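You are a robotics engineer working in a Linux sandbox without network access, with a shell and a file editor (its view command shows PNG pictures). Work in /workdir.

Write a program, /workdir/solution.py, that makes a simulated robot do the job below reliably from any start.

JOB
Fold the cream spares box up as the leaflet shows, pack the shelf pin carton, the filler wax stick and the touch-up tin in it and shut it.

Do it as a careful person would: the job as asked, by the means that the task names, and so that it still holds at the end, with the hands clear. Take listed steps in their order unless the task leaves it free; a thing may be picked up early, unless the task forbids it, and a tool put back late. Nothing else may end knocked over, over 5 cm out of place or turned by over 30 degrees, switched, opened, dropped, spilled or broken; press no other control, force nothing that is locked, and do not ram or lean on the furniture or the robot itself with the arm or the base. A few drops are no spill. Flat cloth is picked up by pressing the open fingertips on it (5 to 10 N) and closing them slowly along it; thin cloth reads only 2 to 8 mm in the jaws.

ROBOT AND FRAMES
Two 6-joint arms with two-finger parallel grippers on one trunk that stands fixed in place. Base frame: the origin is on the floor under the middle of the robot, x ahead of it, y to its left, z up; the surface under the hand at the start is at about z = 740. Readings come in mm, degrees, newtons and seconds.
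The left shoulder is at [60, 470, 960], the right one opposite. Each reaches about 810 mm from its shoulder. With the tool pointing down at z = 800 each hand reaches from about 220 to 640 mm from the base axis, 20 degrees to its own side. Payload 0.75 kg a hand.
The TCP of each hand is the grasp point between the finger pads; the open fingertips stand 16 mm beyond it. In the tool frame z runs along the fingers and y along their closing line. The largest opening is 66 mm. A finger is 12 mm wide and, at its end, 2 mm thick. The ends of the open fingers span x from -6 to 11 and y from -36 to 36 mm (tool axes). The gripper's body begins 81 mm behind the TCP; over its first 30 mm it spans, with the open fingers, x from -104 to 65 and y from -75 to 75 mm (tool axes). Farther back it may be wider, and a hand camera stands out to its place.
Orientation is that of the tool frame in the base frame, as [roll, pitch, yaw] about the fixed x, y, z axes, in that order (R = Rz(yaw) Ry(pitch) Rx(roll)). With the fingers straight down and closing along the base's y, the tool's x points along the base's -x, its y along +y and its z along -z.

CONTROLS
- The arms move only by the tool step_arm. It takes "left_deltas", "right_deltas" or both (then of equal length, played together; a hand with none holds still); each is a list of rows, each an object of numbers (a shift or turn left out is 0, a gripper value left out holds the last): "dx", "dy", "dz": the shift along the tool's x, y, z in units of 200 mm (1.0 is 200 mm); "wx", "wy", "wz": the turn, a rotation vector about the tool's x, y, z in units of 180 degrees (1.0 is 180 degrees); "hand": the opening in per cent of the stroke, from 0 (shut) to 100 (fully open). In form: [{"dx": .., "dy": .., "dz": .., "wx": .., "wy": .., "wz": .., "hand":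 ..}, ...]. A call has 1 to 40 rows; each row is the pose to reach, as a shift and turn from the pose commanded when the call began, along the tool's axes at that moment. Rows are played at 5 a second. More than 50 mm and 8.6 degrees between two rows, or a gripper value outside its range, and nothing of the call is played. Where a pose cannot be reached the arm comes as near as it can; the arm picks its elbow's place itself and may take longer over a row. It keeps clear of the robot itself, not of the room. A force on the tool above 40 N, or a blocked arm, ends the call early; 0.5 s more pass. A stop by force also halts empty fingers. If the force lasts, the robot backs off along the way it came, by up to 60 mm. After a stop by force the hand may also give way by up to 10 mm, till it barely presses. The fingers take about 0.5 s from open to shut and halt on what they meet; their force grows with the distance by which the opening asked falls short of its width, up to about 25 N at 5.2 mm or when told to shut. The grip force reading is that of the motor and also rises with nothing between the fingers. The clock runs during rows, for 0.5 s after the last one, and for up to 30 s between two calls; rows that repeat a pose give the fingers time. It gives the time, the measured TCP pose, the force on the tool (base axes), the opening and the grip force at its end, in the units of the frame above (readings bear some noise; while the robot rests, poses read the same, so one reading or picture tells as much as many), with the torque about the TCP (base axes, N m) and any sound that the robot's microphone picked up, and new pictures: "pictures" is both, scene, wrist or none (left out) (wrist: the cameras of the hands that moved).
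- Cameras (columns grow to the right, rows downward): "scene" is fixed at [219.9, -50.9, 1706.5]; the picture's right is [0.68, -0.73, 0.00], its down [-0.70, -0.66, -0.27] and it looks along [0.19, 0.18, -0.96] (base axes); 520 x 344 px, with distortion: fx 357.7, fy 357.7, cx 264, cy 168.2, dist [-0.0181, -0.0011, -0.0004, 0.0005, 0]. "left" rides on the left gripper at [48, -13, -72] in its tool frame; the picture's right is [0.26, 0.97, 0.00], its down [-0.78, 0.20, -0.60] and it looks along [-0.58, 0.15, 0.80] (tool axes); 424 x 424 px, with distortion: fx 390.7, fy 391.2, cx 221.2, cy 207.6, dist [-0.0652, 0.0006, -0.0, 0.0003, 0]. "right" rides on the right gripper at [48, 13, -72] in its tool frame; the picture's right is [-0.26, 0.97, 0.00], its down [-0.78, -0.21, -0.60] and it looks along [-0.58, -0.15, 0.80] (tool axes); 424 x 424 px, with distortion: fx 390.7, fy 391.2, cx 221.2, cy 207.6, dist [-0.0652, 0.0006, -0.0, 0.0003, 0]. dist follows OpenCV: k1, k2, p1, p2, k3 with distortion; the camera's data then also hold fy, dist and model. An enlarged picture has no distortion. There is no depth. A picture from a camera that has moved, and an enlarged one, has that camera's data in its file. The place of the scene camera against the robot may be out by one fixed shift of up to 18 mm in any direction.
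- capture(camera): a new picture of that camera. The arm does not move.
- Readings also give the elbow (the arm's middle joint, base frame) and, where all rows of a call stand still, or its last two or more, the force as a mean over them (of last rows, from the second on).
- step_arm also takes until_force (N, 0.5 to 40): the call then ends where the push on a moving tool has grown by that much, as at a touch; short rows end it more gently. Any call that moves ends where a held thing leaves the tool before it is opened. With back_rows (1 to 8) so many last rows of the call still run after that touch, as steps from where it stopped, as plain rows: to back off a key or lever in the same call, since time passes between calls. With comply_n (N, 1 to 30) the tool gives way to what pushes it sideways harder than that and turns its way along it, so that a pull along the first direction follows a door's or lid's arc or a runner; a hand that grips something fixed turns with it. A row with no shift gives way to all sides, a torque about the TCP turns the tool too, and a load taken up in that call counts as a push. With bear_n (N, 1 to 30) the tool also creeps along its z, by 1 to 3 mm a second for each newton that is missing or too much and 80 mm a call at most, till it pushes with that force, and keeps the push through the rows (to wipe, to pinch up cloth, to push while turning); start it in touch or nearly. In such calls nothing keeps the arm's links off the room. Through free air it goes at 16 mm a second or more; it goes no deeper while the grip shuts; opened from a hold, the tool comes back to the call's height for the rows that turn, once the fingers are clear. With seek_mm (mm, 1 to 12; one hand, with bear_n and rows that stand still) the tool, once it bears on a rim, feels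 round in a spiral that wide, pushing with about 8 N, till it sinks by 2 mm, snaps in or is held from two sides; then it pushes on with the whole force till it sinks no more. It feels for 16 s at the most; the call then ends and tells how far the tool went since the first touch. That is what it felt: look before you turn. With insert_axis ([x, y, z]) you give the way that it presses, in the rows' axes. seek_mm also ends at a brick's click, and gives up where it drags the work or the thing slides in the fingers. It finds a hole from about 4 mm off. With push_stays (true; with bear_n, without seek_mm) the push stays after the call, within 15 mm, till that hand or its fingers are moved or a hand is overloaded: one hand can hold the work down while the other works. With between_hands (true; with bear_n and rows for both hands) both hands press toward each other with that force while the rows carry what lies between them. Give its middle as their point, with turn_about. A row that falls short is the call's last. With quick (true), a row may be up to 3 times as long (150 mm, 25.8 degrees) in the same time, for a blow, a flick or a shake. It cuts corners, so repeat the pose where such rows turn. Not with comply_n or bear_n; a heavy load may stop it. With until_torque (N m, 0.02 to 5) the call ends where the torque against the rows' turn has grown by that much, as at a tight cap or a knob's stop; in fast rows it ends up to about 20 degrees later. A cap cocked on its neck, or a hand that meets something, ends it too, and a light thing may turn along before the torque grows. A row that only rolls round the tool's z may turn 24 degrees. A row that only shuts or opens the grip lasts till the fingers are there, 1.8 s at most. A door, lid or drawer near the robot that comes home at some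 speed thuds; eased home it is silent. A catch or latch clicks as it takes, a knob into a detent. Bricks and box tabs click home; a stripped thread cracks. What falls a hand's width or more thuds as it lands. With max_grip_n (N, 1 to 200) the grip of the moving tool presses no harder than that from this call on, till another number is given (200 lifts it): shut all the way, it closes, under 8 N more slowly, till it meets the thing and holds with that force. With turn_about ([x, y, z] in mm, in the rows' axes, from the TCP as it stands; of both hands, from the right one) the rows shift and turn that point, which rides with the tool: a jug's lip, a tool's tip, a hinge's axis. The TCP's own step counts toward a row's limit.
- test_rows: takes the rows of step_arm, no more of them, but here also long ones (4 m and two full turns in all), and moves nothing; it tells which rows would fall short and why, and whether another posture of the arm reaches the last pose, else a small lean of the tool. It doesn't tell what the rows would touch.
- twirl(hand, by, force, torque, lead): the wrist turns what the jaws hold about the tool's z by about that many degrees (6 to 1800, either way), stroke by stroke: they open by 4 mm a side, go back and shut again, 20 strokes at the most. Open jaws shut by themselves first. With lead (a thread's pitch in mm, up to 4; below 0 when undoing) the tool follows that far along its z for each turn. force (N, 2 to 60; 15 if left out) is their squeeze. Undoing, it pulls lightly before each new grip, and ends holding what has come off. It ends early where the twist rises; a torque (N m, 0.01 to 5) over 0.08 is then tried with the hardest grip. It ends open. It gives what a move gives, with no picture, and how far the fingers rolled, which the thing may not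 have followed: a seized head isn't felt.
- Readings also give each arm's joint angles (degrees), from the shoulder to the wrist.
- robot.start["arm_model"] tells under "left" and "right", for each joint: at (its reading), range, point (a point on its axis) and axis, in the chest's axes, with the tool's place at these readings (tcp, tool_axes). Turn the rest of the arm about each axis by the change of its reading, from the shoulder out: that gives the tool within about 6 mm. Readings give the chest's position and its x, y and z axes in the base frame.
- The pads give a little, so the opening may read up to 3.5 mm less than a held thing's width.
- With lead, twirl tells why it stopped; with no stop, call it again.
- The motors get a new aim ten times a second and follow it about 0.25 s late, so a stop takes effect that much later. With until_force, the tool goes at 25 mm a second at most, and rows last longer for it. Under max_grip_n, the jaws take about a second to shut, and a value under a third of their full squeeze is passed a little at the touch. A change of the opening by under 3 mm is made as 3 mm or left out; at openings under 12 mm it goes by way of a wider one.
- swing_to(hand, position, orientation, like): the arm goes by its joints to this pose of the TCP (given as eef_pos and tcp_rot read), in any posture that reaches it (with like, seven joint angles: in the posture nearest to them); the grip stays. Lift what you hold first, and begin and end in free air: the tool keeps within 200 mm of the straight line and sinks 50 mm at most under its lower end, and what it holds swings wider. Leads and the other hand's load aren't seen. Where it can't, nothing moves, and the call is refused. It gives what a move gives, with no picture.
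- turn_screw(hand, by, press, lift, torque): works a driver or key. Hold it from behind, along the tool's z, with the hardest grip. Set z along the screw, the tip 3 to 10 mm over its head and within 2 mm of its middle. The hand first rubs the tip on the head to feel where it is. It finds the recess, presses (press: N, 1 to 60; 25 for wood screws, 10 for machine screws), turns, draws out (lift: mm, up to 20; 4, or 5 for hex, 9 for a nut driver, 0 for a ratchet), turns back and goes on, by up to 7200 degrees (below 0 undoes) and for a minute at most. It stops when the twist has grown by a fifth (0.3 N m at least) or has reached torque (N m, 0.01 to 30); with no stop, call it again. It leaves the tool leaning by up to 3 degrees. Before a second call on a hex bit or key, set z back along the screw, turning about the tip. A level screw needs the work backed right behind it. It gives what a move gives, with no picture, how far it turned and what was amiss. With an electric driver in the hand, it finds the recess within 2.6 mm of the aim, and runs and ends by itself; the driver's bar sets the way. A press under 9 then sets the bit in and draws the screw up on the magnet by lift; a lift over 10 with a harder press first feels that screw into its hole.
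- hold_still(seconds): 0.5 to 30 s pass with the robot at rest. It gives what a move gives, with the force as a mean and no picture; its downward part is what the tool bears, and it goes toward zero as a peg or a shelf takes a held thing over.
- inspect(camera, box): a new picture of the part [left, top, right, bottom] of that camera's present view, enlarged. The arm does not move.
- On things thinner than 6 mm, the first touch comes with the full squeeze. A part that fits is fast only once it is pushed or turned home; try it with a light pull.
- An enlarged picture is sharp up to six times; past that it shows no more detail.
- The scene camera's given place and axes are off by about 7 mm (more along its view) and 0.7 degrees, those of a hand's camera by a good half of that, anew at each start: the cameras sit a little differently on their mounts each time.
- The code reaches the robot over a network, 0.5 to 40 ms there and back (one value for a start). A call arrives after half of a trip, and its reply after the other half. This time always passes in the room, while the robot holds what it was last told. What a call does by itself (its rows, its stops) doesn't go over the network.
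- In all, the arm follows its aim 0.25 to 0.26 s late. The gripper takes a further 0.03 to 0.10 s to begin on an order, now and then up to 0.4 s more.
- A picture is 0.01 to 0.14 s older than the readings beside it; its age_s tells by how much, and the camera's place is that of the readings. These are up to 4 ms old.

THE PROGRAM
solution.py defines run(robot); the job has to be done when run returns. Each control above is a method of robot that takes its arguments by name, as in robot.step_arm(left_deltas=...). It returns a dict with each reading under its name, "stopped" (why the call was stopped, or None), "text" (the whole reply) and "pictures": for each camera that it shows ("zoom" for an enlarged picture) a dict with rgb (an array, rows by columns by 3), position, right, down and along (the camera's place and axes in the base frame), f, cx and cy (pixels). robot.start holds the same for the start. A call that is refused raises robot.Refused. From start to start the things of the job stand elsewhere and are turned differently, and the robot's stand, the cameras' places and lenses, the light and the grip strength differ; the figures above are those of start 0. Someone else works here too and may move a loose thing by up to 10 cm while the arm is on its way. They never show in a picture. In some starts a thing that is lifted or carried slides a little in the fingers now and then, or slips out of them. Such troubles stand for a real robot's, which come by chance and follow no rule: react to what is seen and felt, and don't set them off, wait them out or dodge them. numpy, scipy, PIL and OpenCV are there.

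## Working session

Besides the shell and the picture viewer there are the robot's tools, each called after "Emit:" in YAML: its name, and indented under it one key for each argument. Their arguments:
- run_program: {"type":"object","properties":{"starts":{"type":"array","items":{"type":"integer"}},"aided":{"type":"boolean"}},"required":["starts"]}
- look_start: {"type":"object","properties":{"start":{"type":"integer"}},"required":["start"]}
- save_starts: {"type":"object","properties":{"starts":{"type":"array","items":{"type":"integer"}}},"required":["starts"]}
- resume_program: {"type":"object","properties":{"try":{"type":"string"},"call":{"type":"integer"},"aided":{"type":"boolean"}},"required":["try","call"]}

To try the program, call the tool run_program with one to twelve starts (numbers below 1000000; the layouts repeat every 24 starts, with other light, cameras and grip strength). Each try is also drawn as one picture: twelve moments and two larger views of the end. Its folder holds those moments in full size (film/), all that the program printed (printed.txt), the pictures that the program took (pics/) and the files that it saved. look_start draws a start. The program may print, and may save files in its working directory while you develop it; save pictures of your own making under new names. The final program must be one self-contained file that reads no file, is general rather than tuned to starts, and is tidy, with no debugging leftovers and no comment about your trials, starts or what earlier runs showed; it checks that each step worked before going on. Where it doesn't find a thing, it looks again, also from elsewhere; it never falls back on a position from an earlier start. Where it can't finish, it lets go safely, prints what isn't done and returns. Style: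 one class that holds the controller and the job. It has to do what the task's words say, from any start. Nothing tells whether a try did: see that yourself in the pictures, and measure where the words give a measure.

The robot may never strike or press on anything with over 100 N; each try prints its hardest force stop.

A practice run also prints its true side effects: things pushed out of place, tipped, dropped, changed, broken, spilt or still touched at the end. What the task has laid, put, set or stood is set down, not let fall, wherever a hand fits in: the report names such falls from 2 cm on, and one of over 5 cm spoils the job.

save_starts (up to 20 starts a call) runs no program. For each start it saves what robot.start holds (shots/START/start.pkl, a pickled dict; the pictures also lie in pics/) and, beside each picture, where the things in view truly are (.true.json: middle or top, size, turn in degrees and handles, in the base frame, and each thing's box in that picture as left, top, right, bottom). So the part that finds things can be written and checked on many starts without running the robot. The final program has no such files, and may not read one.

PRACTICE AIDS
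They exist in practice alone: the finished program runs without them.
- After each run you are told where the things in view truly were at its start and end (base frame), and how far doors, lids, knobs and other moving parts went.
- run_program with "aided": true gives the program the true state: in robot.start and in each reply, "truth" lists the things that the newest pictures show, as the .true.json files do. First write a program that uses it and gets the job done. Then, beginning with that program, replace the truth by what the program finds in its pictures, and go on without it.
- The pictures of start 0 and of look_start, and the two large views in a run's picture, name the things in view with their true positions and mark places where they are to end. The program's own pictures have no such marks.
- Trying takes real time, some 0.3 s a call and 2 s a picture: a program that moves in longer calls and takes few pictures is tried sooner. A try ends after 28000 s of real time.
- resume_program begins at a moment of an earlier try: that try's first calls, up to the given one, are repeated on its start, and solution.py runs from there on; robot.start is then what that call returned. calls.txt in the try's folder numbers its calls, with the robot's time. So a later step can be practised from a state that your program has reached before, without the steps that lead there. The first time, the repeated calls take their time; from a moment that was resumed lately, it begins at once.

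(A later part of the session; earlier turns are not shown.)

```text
truly, parts that move: cream spares box left inner wall turns from 90 (shut) to 0 (open) degrees: 0 at the start, 0 to 108.3 on the way, 91.8 at the end; cream spares box left wall top turns from 90 (shut) to 0 (open) degrees: 0 at the start, 0 to 98.3 on the way, 87.5 at the end; cream spares box left outer wall turns from 90 (shut) to 0 (open) degrees: -0 at the start, -0 to 90.5 on the way, 89.5 at the end; cream spares box left front ear turns from 90 (shut) to 0 (open) degrees: -0 at the start, -27.9 to 169.8 on the way, 89.5 at the end; cream spares box left back ear turns from 90 (shut) to 0 (open) degrees: 0 at the start, 0 to 172 on the way, 89.5 at the end; cream spares box right back ear turns from 90 (shut) to 0 (open) degrees: 0 at the start, -0.1 to 172 on the way, 90 at the end; cream spares box right outer wall turns from 90 (shut) to 0 (open) degrees: -0 at the start, -0 to 90.4 on the way, 89.6 at the end; cream spares box back wall turns from 90 (shut) to 0 (open) degrees: -0 at the start, -0 to 91.1 on the way, 91 at the end
The box is folded, packed and shut.

start 72023: the program ran to its end; ended at 1370 s after 929 calls; force stops 0; side effects: none; picture: runs/107_start72023/film.png
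truly, at the start (base frame, mm): cream spares box middle [315.0, 25.0, 741.0], turned -122.0 degrees; shelf pin carton middle [257.0, 312.0, 749.0], turned -82.0 degrees; cream spares box inside top [319.0, 23.0, 743.0], turned -122.0 degrees; filler wax stick middle [343.0, 335.0, 748.0], turned 14.0 degrees; touch-up tin middle [301.0, -244.0, 750.0], turned 160.0 degrees; cream spares box left inner wall middle [418.0, 186.0, 741.0], turned to 0.0 degrees (shut 90.0, open 0.0); cream spares box left wall top middle [400.0, 158.0, 741.0], turned to 0.0 degrees (shut 90.0, open 0.0); cream spares box right outer wall middle [249.0, -80.0, 741.0], turned to -0.0 degrees (shut 90.0, open 0.0); cream spares box left outer wall middle [382.0, 129.0, 741.0], turned to -0.0 degrees (shut 90.0, open 0.0); cream spares box left front ear middle [306.0, 165.0, 741.0], turned to -0.0 degrees (shut 90.0, open 0.0); cream spares box right front ear middle [184.0, -26.0, 741.0], turned to -0.0 degrees (shut 90.0, open 0.0); cream spares box front wall middle [244.0, 70.0, 741.0], turned to 0.0 degrees (shut 90.0, open 0.0); cream spares box right wall top middle [230.0, -108.0, 741.0], turned to 0.0 degrees (shut 90.0, open 0.0); cream spares box right back ear middle [324.0, -116.0, 741.0], turned to 0.0 degrees (shut 90.0, open 0.0); cream spares box back wall middle [387.0, -21.0, 741.0], turned to -0.0 degrees (shut 90.0, open 0.0); cream spares box right inner wall middle [213.0, -136.0, 741.0], turned to 0.0 degrees (shut 90.0, open 0.0)
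truly, at the end (base frame, mm): cream spares box middle [339.0, 2.0, 741.0], turned -92.0 degrees; cream spares box left wall top middle [341.0, 93.0, 803.0], turned to 86.7 degrees (shut 90.0, open 0.0); cream spares box right wall top middle [336.0, -88.0, 803.0], turned to 87.0 degrees (shut 90.0, open 0.0); cream spares box left outer wall middle [341.0, 96.0, 772.0], turned to 89.6 degrees (shut 90.0, open 0.0); cream spares box left inner wall middle [341.0, 89.0, 773.0], turned to 92.6 degrees (shut 90.0, open 0.0); cream spares box left lid wing middle [342.0, 83.0, 778.0], turned to 93.1 degrees (shut 90.0, open 0.0); cream spares box left front ear middle [311.0, 93.0, 771.0], turned to 89.5 degrees (shut 90.0, open 0.0); cream spares box right outer wall middle [336.0, -91.0, 772.0], turned to 89.6 degrees (shut 90.0, open 0.0); cream spares box right inner wall middle [336.0, -84.0, 773.0], turned to 92.3 degrees (shut 90.0, open 0.0); cream spares box right lid wing middle [337.0, -79.0, 778.0], turned to 92.6 degrees (shut 90.0, open 0.0); cream spares box lid middle [339.0, 2.0, 800.0], turned to 91.5 degrees (shut 90.0, open 0.0); cream spares box back wall middle [392.0, 1.0, 772.0], turned to 91.1 degrees (shut 90.0, open 0.0); cream spares box tuck flap middle [287.0, 4.0, 771.0], turned to 88.1 degrees (shut 90.0, open 0.0); cream spares box front wall middle [284.0, 4.0, 772.0], turned to 89.3 degrees (shut 90.0, open 0.0)
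truly, parts that move: cream spares box left inner wall turns from 90 (shut) to 0 (open) degrees: 0 at the start, 0 to 109.8 on the way, 92.6 at the end; cream spares box left wall top turns from 90 (shut) to 0 (open) degrees: 0 at the start, 0 to 96.4 on the way, 86.7 at the end; cream spares box right outer wall turns from 90 (shut) to 0 (open) degrees: -0 at the start, -0 to 90.4 on the way, 89.6 at the end; cream spares box left outer wall turns from 90 (shut) to 0 (open) degrees: -0 at the start, -0 to 91.1 on the way, 89.6 at the end; cream spares box left front ear turns from 90 (shut) to 0 (open) degrees: -0 at the start, -23.9 to 172 on the way, 89.5 at the end; cream spares box right front ear turns from 90 (shut) to 0 (open) degrees: -0 at the start, -23.9 to 168.3 on the way, 90 at the end; cream spares box front wall turns from 90 (shut) to 0 (open) degrees: 0 at the start, 0 to 145 on the way, 89.3 at the end; cream spares box right wall top turns from 90 (shut) to 0 (open) degrees: 0 at the start, 0 to 98 on the way, 87 at the end
The box is folded, packed and shut.
```

```bash
cd /workdir && cat dev/packed.py && python3 dev/packed.py 107 && ls runs/107_start72005 runs/107_start72005/film && cat runs/107_start72005/printed.txt runs/107_start72002/printed.txt
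```

```text
import glob,sys
from PIL import Image,ImageDraw
ds=sorted(glob.glob(f'/workdir/runs/{sys.argv[1]}_*')); W=Image.new('RGB',(1200,800))
for k,d in enumerate(ds):
    fs=sorted(glob.glob(d+'/pics/*zoom.png'),key=lambda f:int(f.split('/')[-1].split('_')[0]))
    for j,f in enumerate((fs[-15],fs[-1])):
        i=Image.open(f).convert('RGB'); i=i.crop((88,0,432,344)).resize((200,200),Image.LANCZOS); ImageDraw.Draw(i).text((3,3),d.split('start')[-1],fill=(0,255,0)); W.paste(i,((k%3)*400+j*200,k//3*200))
W.save('/workdir/tmp/a.png')
runs/107_start72005:
calls.txt
film
film.png
pics
printed.txt
solution.py

runs/107_start72005/film:
00_0s.png
01_46s.png
02_91s.png
03_129s.png
04_203s.png
05_314s.png
06_488s.png
07_636s.png
08_787s.png
09_922s.png
10_1135s.png
11_1390s.png
Trouble while trying to pack the shelf pin carton: the thing slipped out of the fingers
Trouble while trying to pack the filler wax stick: the thing slipped out of the fingers
The box is folded, packed and shut.
Trouble while trying to lock the right side: the box does not look as it should
Trouble while trying to pack the filler wax stick: the thing slipped out of the fingers
The box is folded, packed and shut.
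```

View /workdir/tmp/a.png

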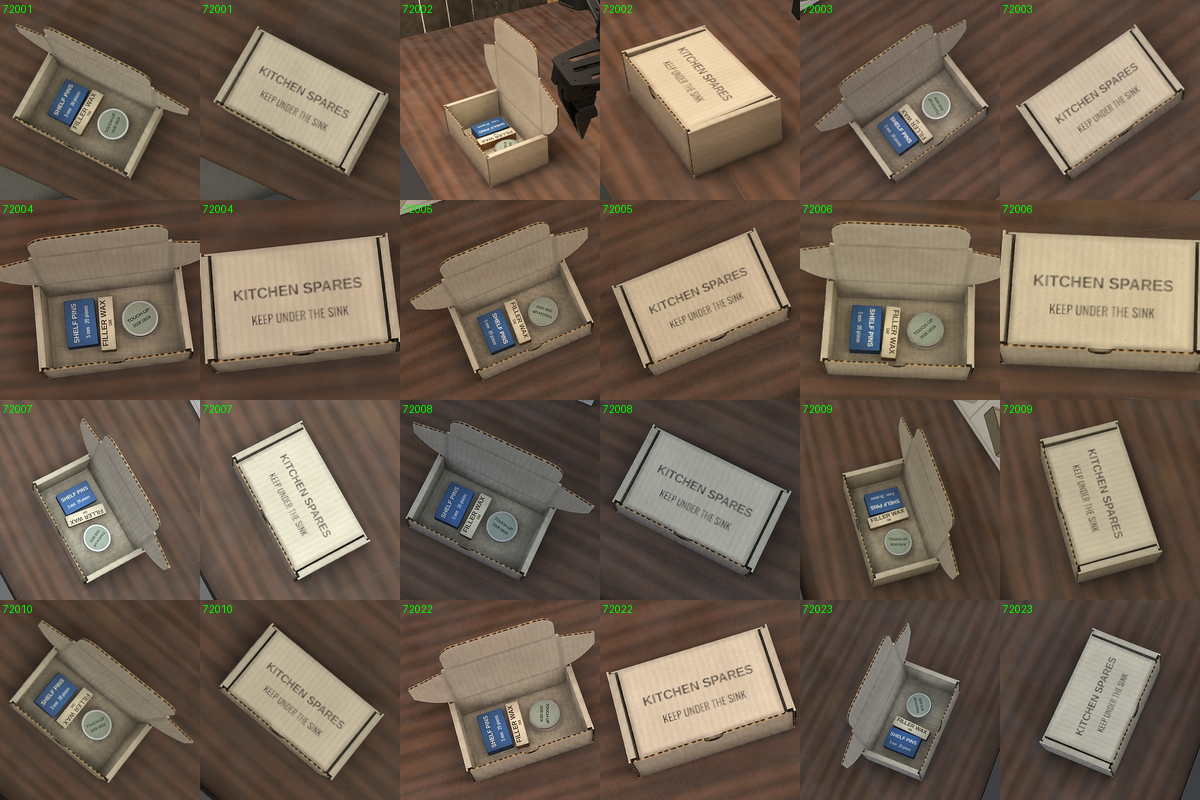

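View /workdir/runs/107_start72005/film.png

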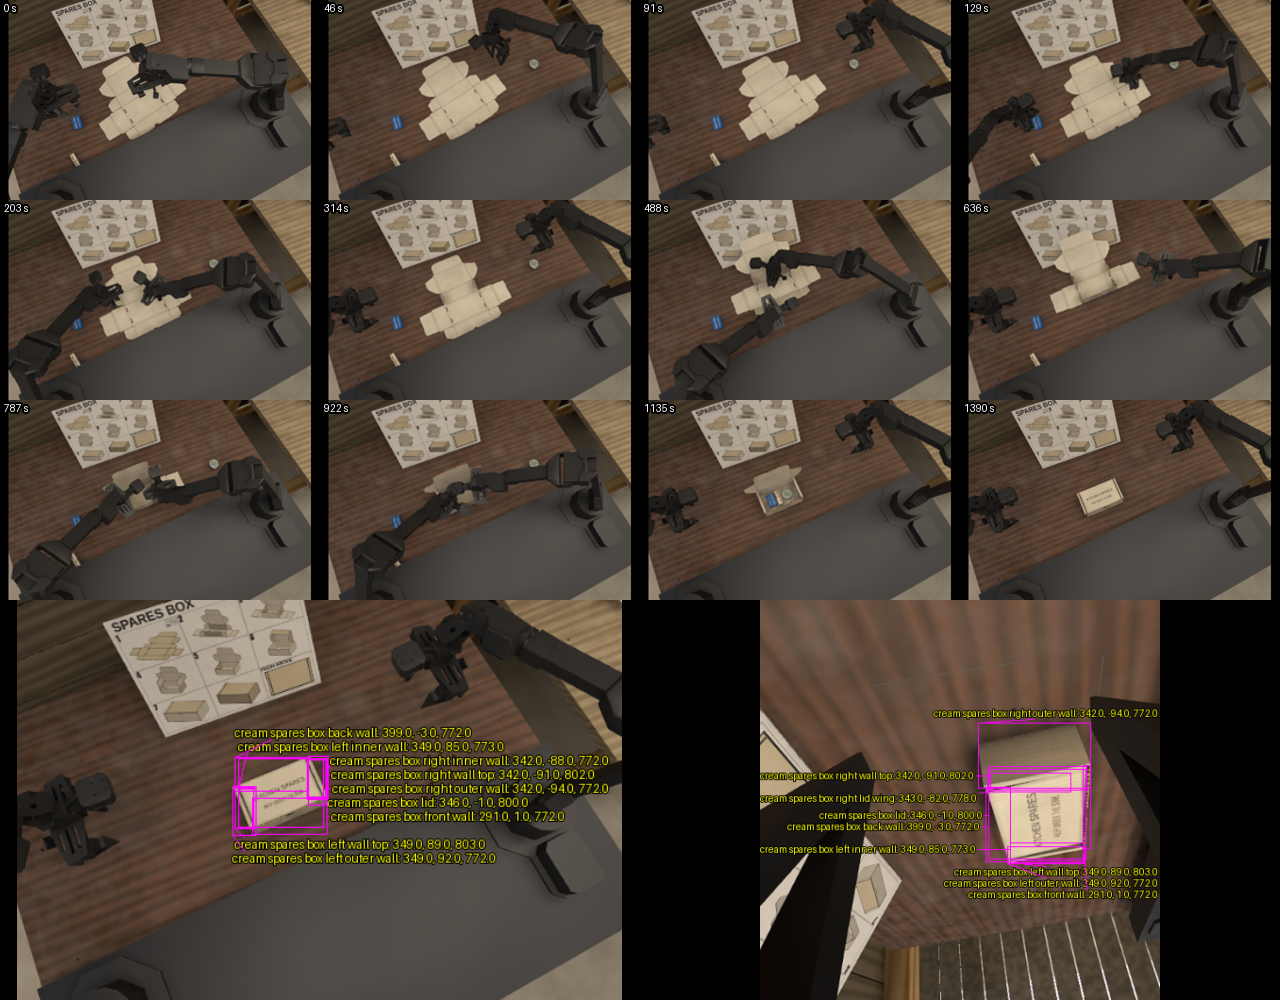

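```bash
cd /workdir && for d in runs/107_start*; do echo "$d clicks: $(grep -ci click $d/calls.txt) thuds: $(grep -ci thud $d/calls.txt)"; done; grep -niE "click|thud|left the|slip" runs/107_start72002/calls.txt runs/107_start72003/calls.txt runs/107_start72005/calls.txt | cut -c1-260; tail -3 runs/107_start72005/calls.txt | cut -c1-300
```

```text
runs/107_start72001 clicks: 0 thuds: 0
runs/107_start72002 clicks: 0 thuds: 0
runs/107_start72003 clicks: 0 thuds: 0
runs/107_start72004 clicks: 0 thuds: 0
runs/107_start72005 clicks: 0 thuds: 0
runs/107_start72006 clicks: 0 thuds: 0
runs/107_start72007 clicks: 0 thuds: 0
runs/107_start72008 clicks: 0 thuds: 0
runs/107_start72009 clicks: 0 thuds: 0
runs/107_start72010 clicks: 0 thuds: 0
runs/107_start72022 clicks: 0 thuds: 0
runs/107_start72023 clicks: 0 thuds: 0
957 1388.9 s capture
958 1389.9 s hold_still
959 1389.9 s capture
```

```bash
cd /workdir && grep -n -i "click" solution.py; awk '/def lock/,/^$/' solution.py | head -80; awk '/def attempt/,/^$/' solution.py; cmp solution.py runs/107_start72002/solution.py && cmp solution.py runs/106_start48011/solution.py && echo "same file in runs 106 and 107"; cat runs/106_*/printed.txt | sort | uniq -c
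```

```text
667:        self.clicks = 0
675:        self.clicks += reply["text"].count("click")
1447:            if self.clicks >= 2:
1451:        """Presses on the wall's top, at other places too unless both tabs have clicked into the base."""
1455:            if self.clicks >= 2:
1464:            self.clicks = 0
    def attempt(self, name, action, done):
        for _ in range(6):
            try:
                if done():
                    return
                action()
                self.rest()
            except self.troubles as trouble:
                print(f"Trouble while trying to {name}: {trouble}")
                self.let_go()
        if not done():
            raise Failed("could not " + name)

same file in runs 106 and 107
     12 The box is folded, packed and shut.
```

```bash
cd /workdir && sed -n 1425,1500p solution.py; sed -n 1575,1615p solution.py
```

```text
        way = ([pose(out * g * X) @ row(180, tilt)[0] for out, tilt in ((110, 0), (50, 11), (3, 11))] if sprung
               else [pose(out * g * X) @ tips[0] for out in (35, 15, 0)])
        self.hover(hand, way[0], way[0][2, 3])
        self.move(hand, way[0], *way, grip=grips[0], speed=40 if sprung else 150)
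        self.move(hand, *tips, grip=grips, push=pushes)
        self.angles.update({crease: angle for crease, angle in TRAY.items() if not crease.startswith(OTHER[hand])})

    def pinch_side(self, hand):
        """Pinches the double wall near its foot and rocks the fingers, which draws the tabs down into their slots."""
        def straddle(opening, rock=-4.0):
            return pose((SIDE[hand] * (94.7 - max(opening, 10) / 2), -5, 9), turn(X, 10) @ lean(hand, 0, 90 + rock, 90))

        self.move(hand, straddle(34), grip=[34], push=0 * Z, speed=40)
        for _ in range(4):
            self.move(hand, straddle(24), straddle(14), straddle(0), grip=[24, 14, 0])
            self.wait(0.5)
            if not 6.5 < self.opening(hand) < 11:
                raise Failed(f"the {hand} wall did not close round its ears")
            self.shift(hand, push=-14 * Z)
            self.move(hand, *[straddle(0, rock) for rock in np.linspace(-2.5, 5, 6)])
            self.shift(hand, push=0 * Z)
            self.shift(hand, grip=24)
            if self.clicks >= 2:
                return

    def seat_side(self, hand):
        """Presses on the wall's top, at other places too unless both tabs have clicked into the base."""
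        for v in (-22, -10, -32):
            self.press(hand, vec(SIDE[hand] * 88, v, 64.5), turn(X, 10) @ lean(hand, 15, 90), 22, 85)
            self.unpress(hand)
            if self.clicks >= 2:
                self.pressed.add(hand)
                return

    def is_locked(self, hand):
        """Only its tabs keep a side from springing open, and they hold it square."""
        wall = hand + " outer wall"
        self.locate(wall)
        if self.angles[wall] < 80:
            self.clicks = 0
            self.pressed.discard(hand)
        else:
            self.angles[wall] = TRAY[wall]
        return hand in self.pressed

    def fold_side(self, hand):
        self.crease_side(hand)
        if hand == "left":
            self.unpress("right")
            self.lift_back_wall(88, 54)
        self.roll_side(hand)
        self.pinch_side(hand)
        self.seat_side(hand)
        if hand == "left":
            self.shift("right", push=0 * Z)
            self.shift("right", grip=16)

    # ---- the lid
    def crease_tuck(self):
        def grip(angle, out=0.0):
            flap = panel_pose("tuck flap", {**TRAY, "tuck flap": angle})
            return flap @ pose((29, 54 + out, 0), turn(Z, -15) @ axes(-Y, X))

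        start = self.angles["tuck flap"]
        with self.holding_front_wall("right"):
            self.hover("left", grip(start, 100), grip(start)[2, 3])
            self.move("left", grip(start, 40), grip(start), grip=60, speed=80)
            self.pinch("left", "tuck flap")
            self.move("left", *map(grip, np.linspace(start, 112, 17)))
            self.wait(8)
            self.move("left", *map(grip, np.linspace(112, 64, 8)))
            self.move("left", grip(64), grip(64), grip(64, 100), grip=25)

    def crease_wing(self, hand):
        """One fingertip folds the wing over while the other backs the lid."""
        name, rotation = hand + " lid wing", lean(hand, 0, 28)
                crease("front wall", 76, self.crease_front_wall),
                *[crease(hand + " front ear", 78, self.crease_front_ear, hand) for hand in SIDE],
                slide(TRAY_X),
                *[(f"lock the {h} side", partial(self.fold_side, h), partial(self.is_locked, h)) for h in SIDE],
                *[step for n in THINGS
                  for step in (straighten, ("pack the " + n, partial(self.pack, n), partial(self.is_packed, n)))],
                straighten,
                crease("tuck flap", 48, self.crease_tuck),
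                *[crease(hand + " lid wing", 80, self.crease_wing, hand) for hand in SIDE],
                straighten,
                ("tuck the lid in", self.lower_lid, self.is_tucked_in),
                ("press the lid shut", self.press_lid, self.is_shut)]

    def attempt(self, name, action, done):
        for _ in range(6):
            try:
                if done():
                    return
                action()
                self.rest()
            except self.troubles as trouble:
                print(f"Trouble while trying to {name}: {trouble}")
                self.let_go()
        if not done():
            raise Failed("could not " + name)

    def work(self):
        steps = self.steps()
        try:
            while steps:
                self.attempt(*steps[0])
                steps.pop(0)
        except self.troubles as trouble:
            self.let_go()
            print(f"Stopped: {trouble}. Not done: {'; '.join(step[0] for step in steps)}.")
        else:
            print("The box is folded, packed and shut.")


def run(robot):
    BoxPacker(robot).work()
```

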